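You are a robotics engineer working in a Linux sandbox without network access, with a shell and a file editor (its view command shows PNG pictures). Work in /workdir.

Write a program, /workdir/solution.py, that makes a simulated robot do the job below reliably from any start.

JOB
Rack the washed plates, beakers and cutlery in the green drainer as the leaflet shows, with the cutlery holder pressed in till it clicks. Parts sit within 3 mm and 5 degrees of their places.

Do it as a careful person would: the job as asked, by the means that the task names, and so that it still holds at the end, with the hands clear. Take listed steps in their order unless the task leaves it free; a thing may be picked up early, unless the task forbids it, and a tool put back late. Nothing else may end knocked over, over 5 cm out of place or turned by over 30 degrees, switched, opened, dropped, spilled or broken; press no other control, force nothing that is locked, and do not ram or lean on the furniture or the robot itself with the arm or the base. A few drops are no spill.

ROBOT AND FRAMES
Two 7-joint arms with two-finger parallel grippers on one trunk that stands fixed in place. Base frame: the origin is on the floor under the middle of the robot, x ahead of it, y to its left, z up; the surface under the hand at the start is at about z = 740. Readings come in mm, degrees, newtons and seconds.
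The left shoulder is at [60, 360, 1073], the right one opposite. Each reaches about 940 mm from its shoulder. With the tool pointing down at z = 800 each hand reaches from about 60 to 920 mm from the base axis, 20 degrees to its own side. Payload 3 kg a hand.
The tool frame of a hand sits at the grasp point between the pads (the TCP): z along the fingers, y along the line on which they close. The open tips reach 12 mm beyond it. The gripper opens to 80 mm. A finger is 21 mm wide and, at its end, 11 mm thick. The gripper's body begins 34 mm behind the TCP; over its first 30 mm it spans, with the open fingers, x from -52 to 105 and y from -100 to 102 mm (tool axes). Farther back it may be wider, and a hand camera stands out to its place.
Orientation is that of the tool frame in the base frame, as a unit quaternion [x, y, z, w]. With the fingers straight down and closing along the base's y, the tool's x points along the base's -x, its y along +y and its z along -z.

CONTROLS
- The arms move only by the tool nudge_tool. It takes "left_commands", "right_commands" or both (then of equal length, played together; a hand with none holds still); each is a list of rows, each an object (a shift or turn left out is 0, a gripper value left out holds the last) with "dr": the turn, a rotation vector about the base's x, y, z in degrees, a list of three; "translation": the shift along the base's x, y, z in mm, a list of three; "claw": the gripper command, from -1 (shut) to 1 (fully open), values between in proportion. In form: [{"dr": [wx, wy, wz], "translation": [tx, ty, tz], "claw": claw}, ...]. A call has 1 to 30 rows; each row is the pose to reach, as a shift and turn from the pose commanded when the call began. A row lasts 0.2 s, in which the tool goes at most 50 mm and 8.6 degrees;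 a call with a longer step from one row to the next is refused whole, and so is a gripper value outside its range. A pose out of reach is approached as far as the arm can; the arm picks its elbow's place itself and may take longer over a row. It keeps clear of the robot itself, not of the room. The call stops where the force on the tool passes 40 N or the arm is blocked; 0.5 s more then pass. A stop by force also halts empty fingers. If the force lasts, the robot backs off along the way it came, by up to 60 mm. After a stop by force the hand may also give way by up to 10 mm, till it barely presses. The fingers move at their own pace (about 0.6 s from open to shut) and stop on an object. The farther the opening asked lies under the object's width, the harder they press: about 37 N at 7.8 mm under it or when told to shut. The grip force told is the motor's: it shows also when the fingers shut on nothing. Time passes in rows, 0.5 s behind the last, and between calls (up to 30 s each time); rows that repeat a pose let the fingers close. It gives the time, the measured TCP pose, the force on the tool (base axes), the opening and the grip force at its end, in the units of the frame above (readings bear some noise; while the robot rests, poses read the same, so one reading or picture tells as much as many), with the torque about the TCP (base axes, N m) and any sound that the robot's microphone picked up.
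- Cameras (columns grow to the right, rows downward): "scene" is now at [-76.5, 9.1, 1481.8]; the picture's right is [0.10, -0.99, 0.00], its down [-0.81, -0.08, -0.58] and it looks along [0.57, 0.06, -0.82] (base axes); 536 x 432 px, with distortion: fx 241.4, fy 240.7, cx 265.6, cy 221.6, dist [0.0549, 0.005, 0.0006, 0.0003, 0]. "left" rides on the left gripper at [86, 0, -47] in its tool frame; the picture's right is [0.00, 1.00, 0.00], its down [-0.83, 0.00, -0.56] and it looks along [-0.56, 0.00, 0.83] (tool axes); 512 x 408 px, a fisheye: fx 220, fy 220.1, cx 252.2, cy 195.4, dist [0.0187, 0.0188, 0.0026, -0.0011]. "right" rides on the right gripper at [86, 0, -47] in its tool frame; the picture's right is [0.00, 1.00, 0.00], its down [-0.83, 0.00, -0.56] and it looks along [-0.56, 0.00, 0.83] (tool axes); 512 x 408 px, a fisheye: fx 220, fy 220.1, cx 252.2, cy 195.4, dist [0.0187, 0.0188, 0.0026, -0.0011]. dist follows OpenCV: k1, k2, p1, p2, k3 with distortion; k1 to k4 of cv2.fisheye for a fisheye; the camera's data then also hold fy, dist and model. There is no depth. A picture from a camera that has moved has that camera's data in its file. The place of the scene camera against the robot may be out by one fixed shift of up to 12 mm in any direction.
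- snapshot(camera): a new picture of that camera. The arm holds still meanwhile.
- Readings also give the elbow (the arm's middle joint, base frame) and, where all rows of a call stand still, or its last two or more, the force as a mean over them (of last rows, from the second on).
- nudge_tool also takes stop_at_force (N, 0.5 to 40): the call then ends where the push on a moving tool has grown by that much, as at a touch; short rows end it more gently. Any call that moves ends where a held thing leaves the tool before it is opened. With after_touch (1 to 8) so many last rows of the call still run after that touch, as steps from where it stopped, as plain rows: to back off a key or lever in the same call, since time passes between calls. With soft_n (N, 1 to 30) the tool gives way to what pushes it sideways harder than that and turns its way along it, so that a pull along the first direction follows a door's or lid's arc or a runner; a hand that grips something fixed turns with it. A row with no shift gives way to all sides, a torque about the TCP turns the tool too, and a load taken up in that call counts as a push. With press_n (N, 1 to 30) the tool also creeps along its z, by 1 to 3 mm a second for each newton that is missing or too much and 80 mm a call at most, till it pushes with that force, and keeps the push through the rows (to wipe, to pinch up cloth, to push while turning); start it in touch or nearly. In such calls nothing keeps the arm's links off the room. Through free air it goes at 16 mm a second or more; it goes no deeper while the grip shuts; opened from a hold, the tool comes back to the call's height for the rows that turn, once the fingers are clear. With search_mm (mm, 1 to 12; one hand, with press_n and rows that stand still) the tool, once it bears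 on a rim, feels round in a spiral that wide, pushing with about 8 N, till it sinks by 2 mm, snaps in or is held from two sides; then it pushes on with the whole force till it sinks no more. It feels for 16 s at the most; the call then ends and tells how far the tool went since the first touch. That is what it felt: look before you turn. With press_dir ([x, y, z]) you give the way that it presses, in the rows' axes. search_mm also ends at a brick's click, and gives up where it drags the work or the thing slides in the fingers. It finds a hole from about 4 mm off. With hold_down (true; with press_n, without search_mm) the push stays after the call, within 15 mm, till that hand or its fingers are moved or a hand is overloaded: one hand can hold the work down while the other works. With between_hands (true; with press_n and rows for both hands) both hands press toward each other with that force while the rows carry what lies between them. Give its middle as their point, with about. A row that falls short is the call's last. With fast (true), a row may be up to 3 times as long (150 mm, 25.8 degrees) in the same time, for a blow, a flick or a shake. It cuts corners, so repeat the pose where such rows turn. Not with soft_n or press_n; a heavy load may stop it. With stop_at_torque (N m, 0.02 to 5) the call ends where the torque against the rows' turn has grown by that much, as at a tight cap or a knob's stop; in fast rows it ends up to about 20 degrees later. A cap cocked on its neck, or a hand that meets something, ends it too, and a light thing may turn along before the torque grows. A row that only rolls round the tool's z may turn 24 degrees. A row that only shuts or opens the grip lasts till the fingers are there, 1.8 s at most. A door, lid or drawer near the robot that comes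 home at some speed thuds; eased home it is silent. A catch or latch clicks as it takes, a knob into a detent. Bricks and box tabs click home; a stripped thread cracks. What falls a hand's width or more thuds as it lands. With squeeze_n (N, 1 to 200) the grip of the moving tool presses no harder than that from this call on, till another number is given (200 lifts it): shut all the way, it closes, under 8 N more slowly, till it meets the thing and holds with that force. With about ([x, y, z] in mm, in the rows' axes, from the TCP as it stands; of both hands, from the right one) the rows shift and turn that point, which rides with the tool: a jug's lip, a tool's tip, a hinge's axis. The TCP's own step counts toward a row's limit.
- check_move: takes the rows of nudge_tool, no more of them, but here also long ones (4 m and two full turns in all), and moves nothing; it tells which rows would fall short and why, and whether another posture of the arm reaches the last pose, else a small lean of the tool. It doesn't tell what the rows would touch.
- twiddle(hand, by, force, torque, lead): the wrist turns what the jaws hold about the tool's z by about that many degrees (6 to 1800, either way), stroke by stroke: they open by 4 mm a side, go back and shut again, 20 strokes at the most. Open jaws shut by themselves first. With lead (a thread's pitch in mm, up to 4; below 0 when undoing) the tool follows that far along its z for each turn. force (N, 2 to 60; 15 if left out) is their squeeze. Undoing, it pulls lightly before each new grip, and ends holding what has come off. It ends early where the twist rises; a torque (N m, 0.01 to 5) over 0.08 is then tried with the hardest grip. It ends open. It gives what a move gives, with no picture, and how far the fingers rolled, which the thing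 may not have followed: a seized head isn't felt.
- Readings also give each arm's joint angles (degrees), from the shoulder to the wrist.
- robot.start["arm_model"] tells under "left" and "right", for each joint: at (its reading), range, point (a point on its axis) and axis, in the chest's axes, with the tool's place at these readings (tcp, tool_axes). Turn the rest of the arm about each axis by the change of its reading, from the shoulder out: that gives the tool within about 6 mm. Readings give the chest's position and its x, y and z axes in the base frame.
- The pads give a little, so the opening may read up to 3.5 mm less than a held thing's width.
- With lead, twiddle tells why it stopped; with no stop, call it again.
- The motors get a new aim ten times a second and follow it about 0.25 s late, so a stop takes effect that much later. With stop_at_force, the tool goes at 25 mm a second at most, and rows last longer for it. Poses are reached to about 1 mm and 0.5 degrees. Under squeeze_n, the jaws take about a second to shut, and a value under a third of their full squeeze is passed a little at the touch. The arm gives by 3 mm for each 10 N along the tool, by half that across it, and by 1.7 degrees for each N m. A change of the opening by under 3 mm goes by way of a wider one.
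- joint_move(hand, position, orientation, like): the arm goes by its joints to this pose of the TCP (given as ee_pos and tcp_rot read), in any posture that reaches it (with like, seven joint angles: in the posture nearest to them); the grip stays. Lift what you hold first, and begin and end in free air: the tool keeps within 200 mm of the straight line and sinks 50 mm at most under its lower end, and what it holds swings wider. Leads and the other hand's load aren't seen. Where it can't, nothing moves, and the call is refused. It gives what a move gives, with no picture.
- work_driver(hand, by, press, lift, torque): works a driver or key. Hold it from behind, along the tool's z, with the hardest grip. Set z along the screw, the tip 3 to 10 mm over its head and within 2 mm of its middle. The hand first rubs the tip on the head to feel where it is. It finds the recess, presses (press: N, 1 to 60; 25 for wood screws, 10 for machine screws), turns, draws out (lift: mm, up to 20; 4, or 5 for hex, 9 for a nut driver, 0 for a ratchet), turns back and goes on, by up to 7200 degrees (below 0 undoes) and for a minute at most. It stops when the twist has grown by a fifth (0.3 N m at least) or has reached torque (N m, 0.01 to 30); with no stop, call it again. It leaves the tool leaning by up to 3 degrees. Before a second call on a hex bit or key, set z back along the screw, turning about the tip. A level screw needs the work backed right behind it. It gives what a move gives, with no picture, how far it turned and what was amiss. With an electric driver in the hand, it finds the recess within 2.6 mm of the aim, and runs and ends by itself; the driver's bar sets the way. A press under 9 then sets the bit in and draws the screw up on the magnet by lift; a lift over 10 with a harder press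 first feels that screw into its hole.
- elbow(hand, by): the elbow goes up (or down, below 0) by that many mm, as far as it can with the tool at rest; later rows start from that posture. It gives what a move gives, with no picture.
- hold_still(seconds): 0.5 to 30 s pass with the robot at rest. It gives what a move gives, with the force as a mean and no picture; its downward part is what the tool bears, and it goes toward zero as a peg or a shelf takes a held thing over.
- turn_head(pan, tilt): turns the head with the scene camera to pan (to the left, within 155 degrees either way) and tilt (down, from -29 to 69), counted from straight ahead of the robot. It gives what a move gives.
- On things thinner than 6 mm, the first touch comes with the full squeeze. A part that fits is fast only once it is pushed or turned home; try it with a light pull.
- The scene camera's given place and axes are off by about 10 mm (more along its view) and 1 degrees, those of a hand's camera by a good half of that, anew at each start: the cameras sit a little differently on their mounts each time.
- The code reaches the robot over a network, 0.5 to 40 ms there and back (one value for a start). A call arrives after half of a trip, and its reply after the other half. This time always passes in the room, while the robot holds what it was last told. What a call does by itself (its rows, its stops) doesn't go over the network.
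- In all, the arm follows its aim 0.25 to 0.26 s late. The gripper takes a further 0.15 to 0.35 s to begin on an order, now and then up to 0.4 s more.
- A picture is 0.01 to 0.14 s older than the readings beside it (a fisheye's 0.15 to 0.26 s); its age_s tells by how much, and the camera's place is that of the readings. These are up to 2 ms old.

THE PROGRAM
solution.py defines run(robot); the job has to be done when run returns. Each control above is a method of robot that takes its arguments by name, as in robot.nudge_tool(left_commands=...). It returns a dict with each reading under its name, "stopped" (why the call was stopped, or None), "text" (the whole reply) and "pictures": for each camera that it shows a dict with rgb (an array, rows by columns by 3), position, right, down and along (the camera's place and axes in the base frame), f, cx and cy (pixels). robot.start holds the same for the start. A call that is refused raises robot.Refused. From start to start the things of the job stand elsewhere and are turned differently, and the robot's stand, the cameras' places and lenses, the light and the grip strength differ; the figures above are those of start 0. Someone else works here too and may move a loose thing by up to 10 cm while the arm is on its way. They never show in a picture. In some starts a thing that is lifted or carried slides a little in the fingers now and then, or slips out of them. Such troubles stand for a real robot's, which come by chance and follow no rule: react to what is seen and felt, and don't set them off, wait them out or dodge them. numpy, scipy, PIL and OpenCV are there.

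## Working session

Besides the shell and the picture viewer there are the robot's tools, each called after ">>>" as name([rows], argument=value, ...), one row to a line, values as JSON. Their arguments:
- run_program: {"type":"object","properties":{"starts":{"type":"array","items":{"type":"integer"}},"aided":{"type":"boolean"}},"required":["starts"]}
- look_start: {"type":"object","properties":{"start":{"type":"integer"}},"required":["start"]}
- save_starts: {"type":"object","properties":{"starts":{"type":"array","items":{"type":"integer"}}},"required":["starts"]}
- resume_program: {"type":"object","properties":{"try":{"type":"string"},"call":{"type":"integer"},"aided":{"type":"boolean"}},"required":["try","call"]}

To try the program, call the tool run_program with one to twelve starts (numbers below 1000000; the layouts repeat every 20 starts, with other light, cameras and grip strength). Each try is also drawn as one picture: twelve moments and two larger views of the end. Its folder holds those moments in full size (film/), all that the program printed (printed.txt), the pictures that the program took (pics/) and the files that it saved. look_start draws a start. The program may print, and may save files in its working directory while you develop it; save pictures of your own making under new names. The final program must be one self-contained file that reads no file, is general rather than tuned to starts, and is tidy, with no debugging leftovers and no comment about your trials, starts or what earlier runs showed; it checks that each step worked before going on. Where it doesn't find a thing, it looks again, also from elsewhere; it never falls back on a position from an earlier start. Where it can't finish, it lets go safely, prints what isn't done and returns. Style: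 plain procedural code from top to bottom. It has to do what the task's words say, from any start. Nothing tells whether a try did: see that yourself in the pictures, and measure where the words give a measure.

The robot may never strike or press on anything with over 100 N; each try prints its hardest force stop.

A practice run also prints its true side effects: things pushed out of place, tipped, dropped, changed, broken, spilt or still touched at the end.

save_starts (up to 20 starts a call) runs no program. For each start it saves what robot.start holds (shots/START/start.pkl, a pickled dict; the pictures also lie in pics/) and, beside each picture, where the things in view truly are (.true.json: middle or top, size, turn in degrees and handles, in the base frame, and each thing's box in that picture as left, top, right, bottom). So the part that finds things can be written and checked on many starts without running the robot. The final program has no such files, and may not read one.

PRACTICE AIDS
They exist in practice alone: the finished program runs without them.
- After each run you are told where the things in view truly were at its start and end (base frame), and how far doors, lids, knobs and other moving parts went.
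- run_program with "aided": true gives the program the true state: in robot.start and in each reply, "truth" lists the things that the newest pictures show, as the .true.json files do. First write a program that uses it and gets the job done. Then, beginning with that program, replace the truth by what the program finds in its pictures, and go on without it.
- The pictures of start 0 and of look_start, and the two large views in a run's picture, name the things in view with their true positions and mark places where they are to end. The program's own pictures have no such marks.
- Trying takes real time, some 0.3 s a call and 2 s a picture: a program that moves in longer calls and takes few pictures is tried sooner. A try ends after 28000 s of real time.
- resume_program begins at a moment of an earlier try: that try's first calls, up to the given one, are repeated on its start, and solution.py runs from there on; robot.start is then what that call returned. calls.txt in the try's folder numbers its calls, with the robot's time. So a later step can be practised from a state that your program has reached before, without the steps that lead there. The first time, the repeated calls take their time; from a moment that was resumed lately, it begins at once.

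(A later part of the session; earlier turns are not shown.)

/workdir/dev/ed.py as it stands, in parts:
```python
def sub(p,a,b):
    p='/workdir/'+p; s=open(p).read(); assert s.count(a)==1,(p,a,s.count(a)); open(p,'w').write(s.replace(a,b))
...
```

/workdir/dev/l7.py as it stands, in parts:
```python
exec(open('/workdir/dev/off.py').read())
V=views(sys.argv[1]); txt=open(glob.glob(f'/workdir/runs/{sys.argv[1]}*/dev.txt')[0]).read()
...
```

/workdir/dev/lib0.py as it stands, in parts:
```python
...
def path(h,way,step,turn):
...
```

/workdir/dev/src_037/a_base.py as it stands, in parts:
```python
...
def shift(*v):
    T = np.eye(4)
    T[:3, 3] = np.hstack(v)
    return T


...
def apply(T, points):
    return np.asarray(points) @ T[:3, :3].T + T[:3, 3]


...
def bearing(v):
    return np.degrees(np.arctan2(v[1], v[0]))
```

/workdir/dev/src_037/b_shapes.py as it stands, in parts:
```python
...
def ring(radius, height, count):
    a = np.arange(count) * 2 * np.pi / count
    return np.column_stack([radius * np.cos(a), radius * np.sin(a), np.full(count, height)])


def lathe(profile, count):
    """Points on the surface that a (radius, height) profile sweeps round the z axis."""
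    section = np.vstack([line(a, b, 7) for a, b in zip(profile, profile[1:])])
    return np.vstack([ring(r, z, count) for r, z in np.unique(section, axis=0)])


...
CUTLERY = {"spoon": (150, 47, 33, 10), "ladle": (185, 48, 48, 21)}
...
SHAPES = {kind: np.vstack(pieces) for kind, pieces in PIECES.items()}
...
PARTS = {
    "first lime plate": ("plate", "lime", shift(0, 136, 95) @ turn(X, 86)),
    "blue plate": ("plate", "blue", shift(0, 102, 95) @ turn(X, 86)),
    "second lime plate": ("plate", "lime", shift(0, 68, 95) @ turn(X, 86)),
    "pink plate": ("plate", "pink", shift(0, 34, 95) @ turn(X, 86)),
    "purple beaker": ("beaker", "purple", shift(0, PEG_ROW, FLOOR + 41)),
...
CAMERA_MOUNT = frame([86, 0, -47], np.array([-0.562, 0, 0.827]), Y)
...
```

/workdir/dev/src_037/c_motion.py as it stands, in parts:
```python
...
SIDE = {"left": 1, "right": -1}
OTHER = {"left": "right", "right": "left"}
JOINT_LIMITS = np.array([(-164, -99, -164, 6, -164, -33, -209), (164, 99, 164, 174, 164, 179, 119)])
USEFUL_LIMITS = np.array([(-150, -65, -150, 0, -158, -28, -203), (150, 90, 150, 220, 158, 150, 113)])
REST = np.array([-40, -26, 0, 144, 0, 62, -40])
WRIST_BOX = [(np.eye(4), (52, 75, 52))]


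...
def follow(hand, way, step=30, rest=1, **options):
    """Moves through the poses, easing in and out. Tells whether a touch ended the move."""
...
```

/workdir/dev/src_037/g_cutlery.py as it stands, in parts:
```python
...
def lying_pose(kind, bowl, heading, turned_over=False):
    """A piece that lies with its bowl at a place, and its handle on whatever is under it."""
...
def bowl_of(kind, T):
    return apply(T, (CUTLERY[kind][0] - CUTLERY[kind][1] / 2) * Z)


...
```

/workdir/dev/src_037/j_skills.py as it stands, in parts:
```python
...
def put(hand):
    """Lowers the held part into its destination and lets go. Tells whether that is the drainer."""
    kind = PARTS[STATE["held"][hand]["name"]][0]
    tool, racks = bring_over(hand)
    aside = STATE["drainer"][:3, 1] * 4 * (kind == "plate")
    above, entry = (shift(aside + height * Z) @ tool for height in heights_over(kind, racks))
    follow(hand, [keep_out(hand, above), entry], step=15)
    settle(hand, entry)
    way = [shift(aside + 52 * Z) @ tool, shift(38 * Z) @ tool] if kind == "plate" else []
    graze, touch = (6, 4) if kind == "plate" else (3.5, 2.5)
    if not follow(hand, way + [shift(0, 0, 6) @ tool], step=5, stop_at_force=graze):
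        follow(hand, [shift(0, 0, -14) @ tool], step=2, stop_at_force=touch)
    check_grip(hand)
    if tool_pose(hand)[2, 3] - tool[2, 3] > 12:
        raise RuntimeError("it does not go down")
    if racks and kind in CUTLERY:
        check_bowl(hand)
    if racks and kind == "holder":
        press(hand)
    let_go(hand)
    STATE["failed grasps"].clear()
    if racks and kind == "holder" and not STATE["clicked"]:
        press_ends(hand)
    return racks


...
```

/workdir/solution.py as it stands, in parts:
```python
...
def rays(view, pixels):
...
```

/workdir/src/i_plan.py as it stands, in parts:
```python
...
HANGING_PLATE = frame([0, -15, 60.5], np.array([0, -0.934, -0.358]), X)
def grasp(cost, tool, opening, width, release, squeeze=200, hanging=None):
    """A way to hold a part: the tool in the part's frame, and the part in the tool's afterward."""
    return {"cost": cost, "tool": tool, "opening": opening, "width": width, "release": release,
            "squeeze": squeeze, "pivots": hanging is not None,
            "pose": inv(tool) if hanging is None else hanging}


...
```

```bash
cd /workdir; cat src/f_parts.py src/g_cutlery.py src/h_find.py
```

```text
# ---------------------------------------------------------------- seeing coloured parts

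def twins(name):
    """The poses of the other known parts that look like this one."""
    return [T for other, (_, T) in STATE["things"].items()
            if other != name and PARTS.get(other, ())[:2] == PARTS[name][:2]]


def patches(view, name):
    """The contours of the patches that have the part's colour, its known twin left out."""
    kind, colour, _ = PARTS[name]
    mask = cv2.morphologyEx(np.uint8(colour_mask(view, colour)), cv2.MORPH_CLOSE,
                            np.ones((3, 3), np.uint8))
    mask[cover(view, [apply(T, piece) for T in twins(name) for piece in HULLS[kind]])] = 0
    contours = cv2.findContours(mask, cv2.RETR_EXTERNAL, cv2.CHAIN_APPROX_NONE)[0]
    return [contour[:, 0] for contour in contours if len(contour) > 16]


def sightings(view, name):
    """Places on the table where a patch of the part's colour is big enough; biggest first."""
    found = []
    for contour in patches(view, name):
        flat = on_level(view, contour, STATE["drainer"][2, 3] + 25)
        moments = cv2.moments(flat[:, :2].astype(np.float32))
        if 1000 < moments["m00"] < 50000:
            place = np.r_[moments["m10"], moments["m01"], 0] / moments["m00"] + flat[0, 2] * Z
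            local = apply(inv(STATE["drainer"]), place)
            if -300 < local[0] < 450 and -680 < local[1] < 750:
                found.append((moments["m00"], place))
    return [place for _, place in sorted(found, key=lambda item: -item[0])]


def outline(view, name, middle, slack):
    """The eye, and rays and outward normals along the edge of the part's colour near a place."""
    eye = camera_pose(view)[:3, 3]
    radius = np.linalg.norm(SHAPES[PARTS[name][0]], axis=1).max() + slack
    points, normals = [np.zeros((0, 2))], [np.zeros((0, 2))]
    close = [c for c in patches(view, name)
             if np.linalg.norm(np.cross(rays(view, c), middle - eye), axis=1).min() < radius]
    for contour in close:
        if cv2.contourArea(contour) > 0.12 * max(map(cv2.contourArea, close)):
            along = gaussian_filter1d(contour.astype(float), 2.5, axis=0, order=1, mode="wrap")
            points.append(contour)
            normals.append(unit(along)[:, ::-1] * [-1, 1])
    points, normals = np.vstack(points), np.vstack(normals)
    keep = np.flatnonzero(np.linalg.norm(np.cross(rays(view, points), middle - eye), axis=1) < radius)
    keep = keep[::len(keep) // 200 + 1]
    pixels, scores = find_edges(view, view["rgb"], points[keep] + 0.5 * normals[keep],
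                                normals[keep], 2, colour_step)
    for other, (kind, T) in STATE["things"].items():
        if other != name and other in PARTS and kind not in CUTLERY and len(pixels):
            scores *= np.abs(silhouette_gaps(kind, T, eye, rays(view, pixels))[0] - 1) > 3
    pixels, normals = pixels[scores > 2], normals[keep][scores > 2]
    d = rays(view, pixels)
    edge = np.cross(d, rays(view, pixels + normals[:, ::-1] * [1, -1]))
    outward = unit(edge * np.sign((edge * (rays(view, pixels + normals) - d)).sum(1))[:, None])
    return eye, d, outward


def silhouette_gaps(kind, T, eye, d):
    """How far each ray passes outside the part, with the normal and the point it passes."""
    sight = frame(eye, T[:3, 3] - eye, [0.36, 0.48, 0.8])
    seen = d @ sight[:3, :3]
    seen = seen[:, :2] / np.maximum(seen[:, 2:], 0.05)
    options = []
    for piece in HULLS[kind]:
        points = apply(inv(sight) @ T, piece)
        flat = points[:, :2] / np.maximum(points[:, 2:], 5)
        ends = cv2.convexHull(flat.astype(np.float32), returnPoints=False)[:, 0]
        ends = np.column_stack([ends, np.roll(ends, -1)])
        start, run = flat[ends[:, 0]], flat[ends[:, 1]] - flat[ends[:, 0]]
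        out = unit(run)[:, ::-1] * [1, -1]
        k = (seen @ out.T - (start * out).sum(1)).argmax(1)
        share = np.clip(((seen - start[k]) * run[k]).sum(1) / ((run[k] ** 2).sum(1) + 1e-12), 0, 1)
        contact = points[ends[k, 0]] + (points[ends[k, 1]] - points[ends[k, 0]]) * share[:, None]
        normal = unit(np.column_stack([out[k], -(start[k] * out[k]).sum(1)])) @ sight[:3, :3].T
        gap = (normal * d).sum(1) * np.linalg.norm(contact, axis=1)
        options.append(np.column_stack([gap, normal, apply(sight, contact)]))
    options = np.array(options)
    best = options[options[..., 0].argmin(0), np.arange(len(d))]
    return best[:, 0], best[:, 1:4], best[:, 4:]


def improve(T, gaps, normals, points, weights, stiffness, anchor):
    """The pose after the small move that best closes gaps along the normals at points of it.

    A spring of that stiffness draws it toward the anchor.
    """
    J = np.column_stack([normals, np.cross(points - T[:3, 3], normals) * np.pi / 180])
    return moved(T, np.linalg.solve(J.T @ (J * weights[:, None]) + stiffness * np.eye(6),
                                    J.T @ (gaps * weights) + stiffness * difference(T, anchor)))


def sinkage(kind, T):
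    """How far the part's lowest point lies under the board or table, and that point."""
    points = apply(T, SHAPES[kind])
    depths = ground(points) - points[:, 2]
    return depths.max(), points[depths.argmax()]


def fit_shape(kind, T, outlines, resting, spring=0.0, scales=(12, 8, 5, 3, 2, 1, 1, 0.7, 0.7)):
    """Moves the part till its silhouettes lie on the outlines; a spring may hold it back.

    Gives its pose and the share that fits of the outline that fits worst.
    """
    if min(len(d) for _, d, _ in outlines) < 15:
        return T, 0
    start, outward = T, np.vstack([normals for _, _, normals in outlines])
    for scale in scales:
        terms = [silhouette_gaps(kind, T, eye, d) for eye, d, _ in outlines]
        gaps, normals, points = map(np.concatenate, zip(*terms))
        weights = ((normals * outward).sum(1) > 0.6) / (1 + (gaps / scale) ** 2) ** 1.5
        if resting:
            depth, lowest = sinkage(kind, T)
            gaps, normals, points = np.r_[gaps, depth], np.r_[normals, [Z]], np.r_[points, [lowest]]
            weights = np.r_[weights, 8 / (1 + (depth / (3 * scale)) ** 2)]
        T = improve(T, gaps, normals, points, weights, *((spring, start) if spring else (0.05, T)))
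    return T, min(np.mean(np.exp(-0.5 * (silhouette_gaps(kind, T, eye, d)[0] / 1.2) ** 2))
                  for eye, d, _ in outlines)


def guesses(kind, place):
    """The ways in which a part may rest at a place."""
    tilts = {"plate": {0: 360, 180: 360, 35: 90, 80: 60}, "holder": {0: 30, 90: 30},
             "beaker": {0: 360, 180: 360, 50: 60, 94: 45}}[kind]
    poses = [shift(place) @ turn(Z, yaw) @ turn(X, tilt) for tilt, spacing in tilts.items()
             for yaw in range(0, 180 if (kind, tilt) == ("holder", 0) else 360, spacing)]
    return [shift(0, 0, sinkage(kind, T)[0]) @ T for T in poses]


def unlikeliness(kind, T):
    """A handicap for poses that hover, sink in or stand higher than they need to."""
    height = T[2, 3] - ground(T[:3, 3])
    return np.clip(abs(sinkage(kind, T)[0]) - 3, 0, 20) / 100 + min(height, 30) / 300


def fit_part(name, view, place):
    """The best pose of a coloured part near a place, and how well the view bears it out."""
    kind, _, own_place = PARTS[name]
    eye, d, outward = outline(view, name, place, 25)
    fits = [fit_shape(kind, T, [(eye, d[::3], outward[::3])], True)
            for T in guesses(kind, place) + [STATE["drainer"] @ own_place]]
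    T = min(fits, key=lambda fit: unlikeliness(kind, fit[0]) - fit[1])[0]
    return fit_shape(kind, T, [outline(view, name, T[:3, 3], 8)], True)

# ---------------------------------------------------------------- seeing cutlery

# How readily a piece shifts and turns: on the board, between the pads and in a cup.
SLIDING = [3, 3, 0.2, 0.1, 0.1, 2]
SWINGING = [1.5, 0.5, 0.7, 0.3, 2, 0.3]
LEANING = [1, 1, 0.2, 2, 2, 5]


def log_colours(view):
    if "log" not in view:
        view["log"] = np.log(view["rgb"] + 20.0)
    return view["log"]


def any_step(profiles):
    return np.sqrt((step_down(profiles) ** 2).mean(2))


def edge_field(image):
    """Sharp edges as complex numbers, up to 1 in size, at twice the angle of their normals."""
    slopes = [np.gradient(cv2.GaussianBlur(image, (0, 0), blur), axis=(0, 1)) for blur in (0.7, 3)]
    fine, soft = [((down + 1j * right) ** 2).mean(2) for down, right in slopes]
    sharp = np.maximum(np.abs(fine) ** 0.5 - np.abs(soft) ** 0.5, 0)
    return fine / (np.abs(fine) + 1e-12) * sharp / (sharp + 0.006)


def visible(view):
    """The mask of the pixels that show the scene."""
    if "visible" not in view:
        rows, columns = view["rgb"].shape[:2]
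        grid = np.stack(np.meshgrid(np.arange(1, columns, 3), np.arange(1, rows, 3)), axis=-1)
        coarse = np.uint8(in_sight(view, grid.reshape(-1, 2)).reshape(grid.shape[:2]))
        view["visible"] = cv2.resize(cv2.erode(coarse, None), (columns, rows))
    return view["visible"]


def outline_scores(view, kind, poses):
    """For each pose, how well the handle and, above all, the whole rim lie along edges."""
    if "edges" not in view:
        view["edges"] = edge_field(log_colours(view)) * visible(view)
    fits = []
    for points in OUTLINES[kind]:
        pixels = project(view, points @ poses[:, :3, :3].transpose(0, 2, 1) + poses[:, None, :3, 3])
        across = unit(np.gradient(pixels, axis=1)) @ [1, -1j]
        edges = sample(view["edges"].real, pixels) + 1j * sample(view["edges"].imag, pixels)
        fits.append((edges * across.conj() ** 2).real)
    rim = np.sort(fits[1].reshape(len(poses), 8, -1).mean(2))[:, :5].mean(1)
    return np.cbrt(np.maximum(fits[0].mean(1), 0.02) * np.maximum(rim, 0.02) ** 2)


def cutlery_edges(kind, T, eye):
    """Points on the handle's sides and round the bowl's silhouette, and the direction there."""
    bowl = apply(T, PIECES[kind][1])
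    sight = inv(frame(eye, bowl.mean(0) - eye, [0.36, 0.48, 0.8]))
    flat = apply(sight, bowl)[:, :2] / apply(sight, bowl)[:, 2:]
    ends = cv2.convexHull(flat.astype(np.float32), returnPoints=False)[:, 0]
    ends = np.r_[ends, ends[0]]
    run = np.r_[0, np.cumsum(np.linalg.norm(np.diff(flat[ends], axis=0), axis=1))]
    rim = np.column_stack([np.interp(np.linspace(0, run[-1], 48), run, c) for c in bowl[ends].T])
    handle = apply(T, OUTLINES[kind][0])
    shown = [cv2.pointPolygonTest(flat[ends].astype(np.float32), p[:2] / p[2], False) < 0
             for p in apply(sight, handle)]
    return (np.vstack([handle[shown], rim]),
            unit(np.vstack([np.gradient(handle, axis=0)[shown], np.gradient(rim, axis=0)])))


def fit_cutlery(kind, T, views, pivot, play, reaches=(6, 4, 3, 2, 2)):
    """Moves a piece till its silhouette lies on edges; gives its pose and the worst view's share.

    play tells how readily it shifts along and turns about the axes of the pivot.
    """
    start, motion = inv(pivot) @ T, np.eye(4)
    for reach in reaches:
        terms, shares = [], []
        for view in views:
            eye = camera_pose(view)[:3, 3]
            points, along = cutlery_edges(kind, T, eye)
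            pixels, across = project_edges(view, points, along / 10)
            found, steps = find_edges(view, log_colours(view), pixels, across, reach, any_step)
            normals = unit(np.cross(rays(view, found), along))
            weights = steps ** 2 / (steps ** 2 + 0.03 ** 2)
            weights /= 1 + (2 * np.linalg.norm(found - pixels, axis=1) / reach) ** 2
            terms.append(((normals * (eye - points)).sum(1), normals @ pivot[:3, :3],
                          apply(inv(pivot), points), weights))
            shares.append(weights.sum() / max(in_sight(view, pixels).sum(), 30))
        motion = improve(motion, *map(np.concatenate, zip(*terms)), 1 / np.square(play), np.eye(4))
        T = pivot @ motion @ start
    return T, min(shares)


def lying_pose(kind, bowl, heading, turned_over=False):
    """A piece that lies with its bowl at a place, and its handle on whatever is under it."""
    length, bowl_length, _, depth = CUTLERY[kind]
    T = shift(bowl[:2], ground(bowl) + depth * (not turned_over)) @ turn(Z, heading)
    back = np.arange(length - bowl_length / 2, 45, -3)
    fall = np.min((T[2, 3] - 2 * (not turned_over) - ground(apply(T, -back[:, None] * X))) / back)
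    return (T @ turn(Y, 90 - np.degrees(np.arctan(fall))) @ shift(0, 0, -back[0])
            @ turn(Z, -90 if turned_over else 90))


def bowl_of(kind, T):
    return apply(T, (CUTLERY[kind][0] - CUTLERY[kind][1] / 2) * Z)


def fit_lying(kind, T, views):
    """Fits a piece that lies on the board or table: hollow up, unless it is clearly turned over."""
    bowl, fits = bowl_of(kind, T), []
    for turned_over in (False, True):
        level = bowl_of(kind, lying_pose(kind, bowl, 0, turned_over))[2]
        place = on_level(views[0], project(views[0], bowl), level)
        for change in (0, -3, 3, -6, 6):
            start = lying_pose(kind, place, bearing(T[:3, 2]) + change, turned_over)
            pose, share = fit_cutlery(kind, start, views, shift(place), SLIDING)
            score = np.mean([outline_scores(view, kind, pose[None]) for view in views])
            fits.append((share + score - 0.12 * turned_over, pose, share))
    return max(fits, key=lambda fit: fit[0])[1:]


def fit_standing(kind, T, view):
    """Fits a piece that stands in a cup at about that pose; gives its pose and its score."""
    foot = shift(T[:3, 3])
    starts = np.array([moved(T, np.r_[0, 0, 0, lean, side, 0]) @ turn(Z, twist)
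                       for lean, side, twist in product((0, 2, 4), (0, 3, -3), (0, 15, -15))])
    poses = np.array([fit_cutlery(kind, start, [view], foot, LEANING)[0]
                      for start in starts[np.argsort(-outline_scores(view, kind, starts))[:5]]])
    scores = outline_scores(view, kind, poses)
    return poses[scores.argmax()], scores.max()


def spot_cutlery(view, middle):
    """The pieces that lie within some 200 mm of a place: score, kind and pose; best first."""
    _, saturation, value = hsv(view).transpose(2, 0, 1)
    steel = cv2.blur(np.float32((saturation < 0.17) & (value > 0.12)), (9, 9)) * visible(view)
    found = []
    for kind, (length, bowl_length, _, depth) in CUTLERY.items():
        level = np.r_[middle[:2], STATE["drainer"][2, 3] + depth]
        image, grid = top_view(view, log_colours(view), level, 432, 1.5)
        rim = (OUTLINES[kind][1] - (length - bowl_length / 2) * Z)[:, [2, 0, 1]]
        weights = -(unit(np.gradient(rim, axis=0)) @ [1, 1j, 0]) ** 2 / len(rim)
        scores = match_maps(edge_field(image), grid, rim, weights, range(0, 180, 15), True).max(0)
        scores *= top_view(view, steel, level, 432, 1.5)[0] > 0.7
        x, y, _ = apply(inv(STATE["drainer"]), grid).transpose(2, 0, 1)
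        scores *= (x > -220) & ((np.abs(x) > 135) | (np.abs(y) > 180))
        peaks = (scores == maximum_filter(scores, 9)) & (scores > 0.3)
        for bowl in grid[peaks][np.argsort(-scores[peaks])[:5]]:
            poses = np.array([lying_pose(kind, bowl, heading) for heading in np.arange(0, 360, 1.5)])
            T = poses[outline_scores(view, kind, poses).argmax()]
            T = fit_cutlery(kind, T, [view], shift(bowl), SLIDING)[0]
            found.append((outline_scores(view, kind, T[None])[0], kind, T))
    pieces = []
    for score, kind, T in sorted(found, key=lambda piece: -piece[0]):
        if all(np.linalg.norm((apply(other, SHAPES[k]) - bowl_of(kind, T))[:, :2], axis=1).min() > 12
               for _, k, other in pieces):
            pieces.append((score, kind, T))
    return pieces

# ---------------------------------------------------------------- finding a part

def middle_of(kind, T):
    """A part's middle; of a piece of cutlery, the neck."""
    return apply(T, NECKS.get(kind, 0) * Z)


def remember(name, T):
    STATE["things"][name] = (PARTS[name][0], T)
    STATE["last seen"][name] = middle_of(PARTS[name][0], T)


def refit(name, T, views, held=False):
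    """Fits a part to the views, from a pose close by; gives its pose and the worst view's share."""
    kind = PARTS[name][0]
    if kind in CUTLERY and held:
        return fit_cutlery(kind, T, views, views[0]["tool"], SWINGING, (12, 8, 5, 3))
    if kind in CUTLERY:
        return fit_lying(kind, T, views)
    outlines = [outline(view, name, T[:3, 3], 20) for view in views]
    seen, share = fit_shape(kind, T, outlines, not held, 0.2 * held)
    return seen if kind == "holder" else frame(seen[:3, 3], seen[:3, 2], T[:3, 0]), share


def recognise(name, view, near):
    """A coloured part's pose if the view shows it close to a place, else None."""
    for place in sorted(sightings(view, name), key=lambda p: np.linalg.norm(p - near))[:2]:
        if np.linalg.norm(place - near) < 220:
            T, share = fit_part(name, view, place)
            if share > 0.5 and abs(sinkage(PARTS[name][0], T)[0] + 40) < 50:
                return T
    return None


def note_cutlery(view, near):
    """Brings the poses of the cutlery that lies round a place up to date."""
    pieces = [piece[1:] for piece in spot_cutlery(view, near) if piece[0] > 0.33]
    for kind in CUTLERY:
        names = [name for name in PARTS if PARTS[name][0] == kind and name not in STATE["racked"]]
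        poses = [T for k, T in pieces if k == kind][:len(names)]
        poses.sort(key=lambda T: np.linalg.norm(middle_of(kind, T) - near))
        for name in names:
            STATE["things"].pop(name, None)
        for name, T in zip(names, poses):
            remember(name, T)


def note_neighbours(view, near, without=None):
    """Brings the poses of the loose coloured parts round a place up to date."""
    for name, (kind, colour, _) in PARTS.items():
        if not colour or name == without or name in STATE["racked"]:
            continue
        if name in STATE["things"]:
            old = STATE["things"][name][1]
            if np.linalg.norm(old[:2, 3] - near[:2]) > 330:
                continue
            T, share = refit(name, old, [view])
            if share > 0.5 and np.linalg.norm(T[:3, 3] - old[:3, 3]) < 8:
                continue
        T = recognise(name, view, near)
        if T is not None:
            remember(name, T)


def nearer_hand(place):
    return "left" if apply(inv(STATE["drainer"]), place)[1] > 10 else "right"


def places_to_look(name):
    """Where the part was seen last, where the head sees it, and then all over the table."""
    if name in STATE["last seen"]:
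        yield STATE["last seen"][name]
    if PARTS[name][1]:
        for hand in SIDE:
            park(hand)
        yield from sightings(snap("scene"), name)[:2]
    sweep = [(-60, -290), (0, -60), (110, -290), (0, -470), (210, -430), (220, -130), (0, 130),
             (0, 330), (0, 520), (200, 420)]
    for x, y in sweep[::-1] if PARTS[name][0] == "plate" else sweep:
        yield apply(STATE["drainer"], [x, y, 20])


def find(name):
    """Looks at the part from close by and notes it and its neighbours. Gives the view."""
    kind = PARTS[name][0]
    STATE["things"].pop(name, None)
    for place in places_to_look(name):
        hand = nearer_hand(place)
        for _ in range(3):
            heading = bearing(place - shoulder(hand)) + (0, 50, -50)[STATE["tries"][name] % 3]
            view = look(hand, place, heading, *((85, 210) if kind in CUTLERY else (75, 230)))
            if kind in CUTLERY:
                note_cutlery(view, place)
            elif (T := recognise(name, view, place)) is not None:
                remember(name, T)
            if name not in STATE["things"]:
                break
            if np.linalg.norm((STATE["last seen"][name] - place)[:2]) < 90:
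                note_neighbours(view, STATE["last seen"][name], name)
                return view
            place = STATE["last seen"][name]
            del STATE["things"][name]
    raise RuntimeError("it was not found")
```

```bash
cd /workdir; cat build.sh; cat dev/ed.py; ./build.sh; awk 'length>100{print FILENAME":"FNR": "$0}' src/*.py
```

```text
#!/bin/bash
cd /workdir; cat src/*.py "$@" > solution.py
def sub(p,a,b):
    p='/workdir/'+p; s=open(p).read(); assert s.count(a)==1,(p,a,s.count(a)); open(p,'w').write(s.replace(a,b))
def fn(p,name,new):
    """replace top-level function"""
    import re
    p='/workdir/'+p; s=open(p).read(); a=s.index(f'\ndef {name}(')+1
    m=re.search(r'\n\n\n(?=\S)|\n*\Z',s[a:]); b=a+m.start()
    if not new.strip(): s=s[:a]+s[a+m.end():]
    else: s=s[:a]+new.strip('\n')+s[b:]
    open(p,'w').write(s)
src/b_shapes.py:35:     dome = lathe(ring(1, 0, 28)[:8, :2], 32)[:, [0, 2, 1]] * [bowl_width / 2, -depth, bowl_length / 2]
src/b_shapes.py:79:     "plate": [lathe([(0, -13), (42, -13), (56, 6)], 64), lathe([(56, 6), (75, 10.5), (75, 12.5)], 64)],
src/c_motion.py:7: USEFUL_LIMITS = np.array([(-150, -65, -150, 0, -158, -28, -203), (150, 90, 150, 220, 158, 150, 113)])
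src/f_parts.py:47:     keep = np.flatnonzero(np.linalg.norm(np.cross(rays(view, points), middle - eye), axis=1) < radius)
src/g_cutlery.py:147:             poses = np.array([lying_pose(kind, bowl, heading) for heading in np.arange(0, 360, 1.5)])
src/g_cutlery.py:153:         if all(np.linalg.norm((apply(other, SHAPES[k]) - bowl_of(kind, T))[:, :2], axis=1).min() > 12
src/i_plan.py:22:                     yield grasp(cost + 25 * (lean == 0), tool, 44, width, 20, 200, flip @ HANGING_PLATE)
src/i_plan.py:124:         return [min((T for T in poses if (T @ tool)[2, 2] < 0), key=lambda T: abs((T @ tool)[2, 0]))]
src/k_job.py:181:                  gains={}, racked=set(), held=dict.fromkeys(SIDE), clicked=False, began=process_time(),
```

```bash
cd /workdir; cat > dev/e_final1.py <<'E'
import sys; sys.path.insert(0,'/workdir/dev')
from ed import sub
sub('src/b_shapes.py','''    dome = lathe(ring(1, 0, 28)[:8, :2], 32)[:, [0, 2, 1]] * [bowl_width / 2, -depth, bowl_length / 2]
''','''    dome = lathe(ring(1, 0, 28)[:8, :2], 32)[:, [0, 2, 1]]
    dome *= [bowl_width / 2, -depth, bowl_length / 2]
''')
sub('src/b_shapes.py','''    "plate": [lathe([(0, -13), (42, -13), (56, 6)], 64), lathe([(56, 6), (75, 10.5), (75, 12.5)], 64)],
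''','''    "plate": [lathe([(0, -13), (42, -13), (56, 6)], 64),
              lathe([(56, 6), (75, 10.5), (75, 12.5)], 64)],
''')
sub('src/c_motion.py','''JOINT_LIMITS = np.array([(-164, -99, -164, 6, -164, -33, -209), (164, 99, 164, 174, 164, 179, 119)])
USEFUL_LIMITS = np.array([(-150, -65, -150, 0, -158, -28, -203), (150, 90, 150, 220, 158, 150, 113)])
''','''JOINT_LIMITS = np.array([(-164, -99, -164, 6, -164, -33, -209),
                         (164, 99, 164, 174, 164, 179, 119)])
USEFUL_LIMITS = np.array([(-150, -65, -150, 0, -158, -28, -203),
                          (150, 90, 150, 220, 158, 150, 113)])
''')
sub('src/f_parts.py','''    keep = np.flatnonzero(np.linalg.norm(np.cross(rays(view, points), middle - eye), axis=1) < radius)
''','''    misses = np.linalg.norm(np.cross(rays(view, points), middle - eye), axis=1)
    keep = np.flatnonzero(misses < radius)
''')
sub('src/g_cutlery.py','''            poses = np.array([lying_pose(kind, bowl, heading) for heading in np.arange(0, 360, 1.5)])
''','''            poses = np.array([lying_pose(kind, bowl, yaw) for yaw in np.arange(0, 360, 1.5)])
''')
sub('src/g_cutlery.py','''        if all(np.linalg.norm((apply(other, SHAPES[k]) - bowl_of(kind, T))[:, :2], axis=1).min() > 12
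               for _, k, other in pieces):
''','''        gaps = [(apply(other, SHAPES[k]) - bowl_of(kind, T))[:, :2] for _, k, other in pieces]
        if all(np.linalg.norm(gap, axis=1).min() > 12 for gap in gaps):
''')
sub('src/i_plan.py','''                    yield grasp(cost + 25 * (lean == 0), tool, 44, width, 20, 200, flip @ HANGING_PLATE)
''','''                    yield grasp(cost + 25 * (lean == 0), tool, 44, width, 20,
                                hanging=flip @ HANGING_PLATE)
''')
sub('src/i_plan.py','''        return [min((T for T in poses if (T @ tool)[2, 2] < 0), key=lambda T: abs((T @ tool)[2, 0]))]
''','''        poses = [T for T in poses if (T @ tool)[2, 2] < 0]
        return [min(poses, key=lambda T: abs((T @ tool)[2, 0]))]
''')
sub('src/k_job.py','''                 gains={}, racked=set(), held=dict.fromkeys(SIDE), clicked=False, began=process_time(),
                 mounts=dict.fromkeys(SIDE, CAMERA_MOUNT), tries=dict.fromkeys(PARTS, 0))
''','''                 gains={}, mounts=dict.fromkeys(SIDE, CAMERA_MOUNT), held=dict.fromkeys(SIDE),
                 racked=set(), clicked=False, tries=dict.fromkeys(PARTS, 0), began=process_time())
''')
sub('src/j_skills.py','''    graze, touch = (6, 4) if kind == "plate" else (3.5, 2.5)
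    if not follow(hand, way + [shift(0, 0, 6) @ tool], step=5, stop_at_force=graze):
        follow(hand, [shift(0, 0, -14) @ tool], step=2, stop_at_force=touch)
''','''    graze, touch = (6, 4) if kind == "plate" else (3.5, 2.5)
    beyond = 0 if kind in CUTLERY and not racks else 14  # the fingertips would meet the board first
    if not follow(hand, way + [shift(0, 0, 6) @ tool], step=5, stop_at_force=graze):
        follow(hand, [shift(0, 0, -beyond) @ tool], step=2, stop_at_force=touch)
''')
sub('src/a_base.py','''    return np.degrees(np.arctan2(v[1], v[0]))


''','''    return np.degrees(np.arctan2(v[1], v[0]))

''')
E
python dev/e_final1.py; ./build.sh; python dev/lint.py; python -c "import ast;ast.parse(open('solution.py').read())"; grep -n -B3 -A2 "^# ------" solution.py | head -60
```

```text
unused ['run']
long [] lines 1933
keys ['began', 'clicked', 'drainer', 'failed grasps', 'gains', 'held', 'last seen', 'mounts', 'racked', 'readings', 'robot', 'things', 'tries', 'trouble']
20-STATE = {}  # the robot, its latest readings and what is known of the scene
21-
22-
23:# ---------------------------------------------------------------- poses
24-
25-X, Y, Z = np.eye(3)
--
73-    return np.degrees(np.arctan2(v[1], v[0]))
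74-
75-
76:# ---------------------------------------------------------------- shapes
77-
78-def line(a, b, spacing=5):
--
237-    return (corners[:, 2] - ground(corners)).min()
238-
239-
240:# ---------------------------------------------------------------- the arms
241-
242-SIDE = {"left": 1, "right": -1}
--
376-    return min(clearance(wrist, WRIST_BOX, points), height_over_ground(wrist, WRIST_BOX)) > 10
377-
378-
379:# ---------------------------------------------------------------- short moves
380-
381-def send(hand, rows, **options):
--
453-        follow(hand, [goal])
454-
455-
456:# ---------------------------------------------------------------- long moves
457-
458-def cells(points):
--
555-        if "every row is in reach" not in verdict:
556-            raise RuntimeError(f"the {hand} arm cannot go on from there")
557-
558:# ---------------------------------------------------------------- cameras
559-
560-# Hue (lowest, highest) and least saturation, with the board taken as grey.
--
748-        maps.append(ifft2(spectrum * fft2(pattern).conj()).real)
749-    return np.array(maps)
750-
751:# ---------------------------------------------------------------- drainer and leaflet
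752-
753-def spot_drainer(view, middle):
--
880-            T, score = spot_leaflet(views)
881-    STATE["things"]["leaflet"] = ("leaflet", T)
882-
883:# ---------------------------------------------------------------- seeing coloured parts
884-
885-def twins(name):
--
1026-    T = min(fits, key=lambda fit: unlikeliness(kind, fit[0]) - fit[1])[0]
1027-    return fit_shape(kind, T, [outline(view, name, T[:3, 3], 8)], True)
1028-
1029:# ---------------------------------------------------------------- seeing cutlery
```

```bash
cd /workdir; cat > build.sh <<'E'
#!/bin/bash
cd /workdir; cat src/*.py "$@" | python -c "
import re,sys
sys.stdout.write(re.sub(r'\n+(# -{20,} )', r'\n\n\n\1', sys.stdin.read()))" > solution.py
E
./build.sh; python -c "import ast;ast.parse(open('solution.py').read())"; wc -l solution.py; grep -n "truth\|open(\|pickle" solution.py; cp -r src dev/src_038; md5sum solution.py
```

```text
1940 solution.py
05482f0e60f03cafb24d7a2db4eafe9c  solution.py
```

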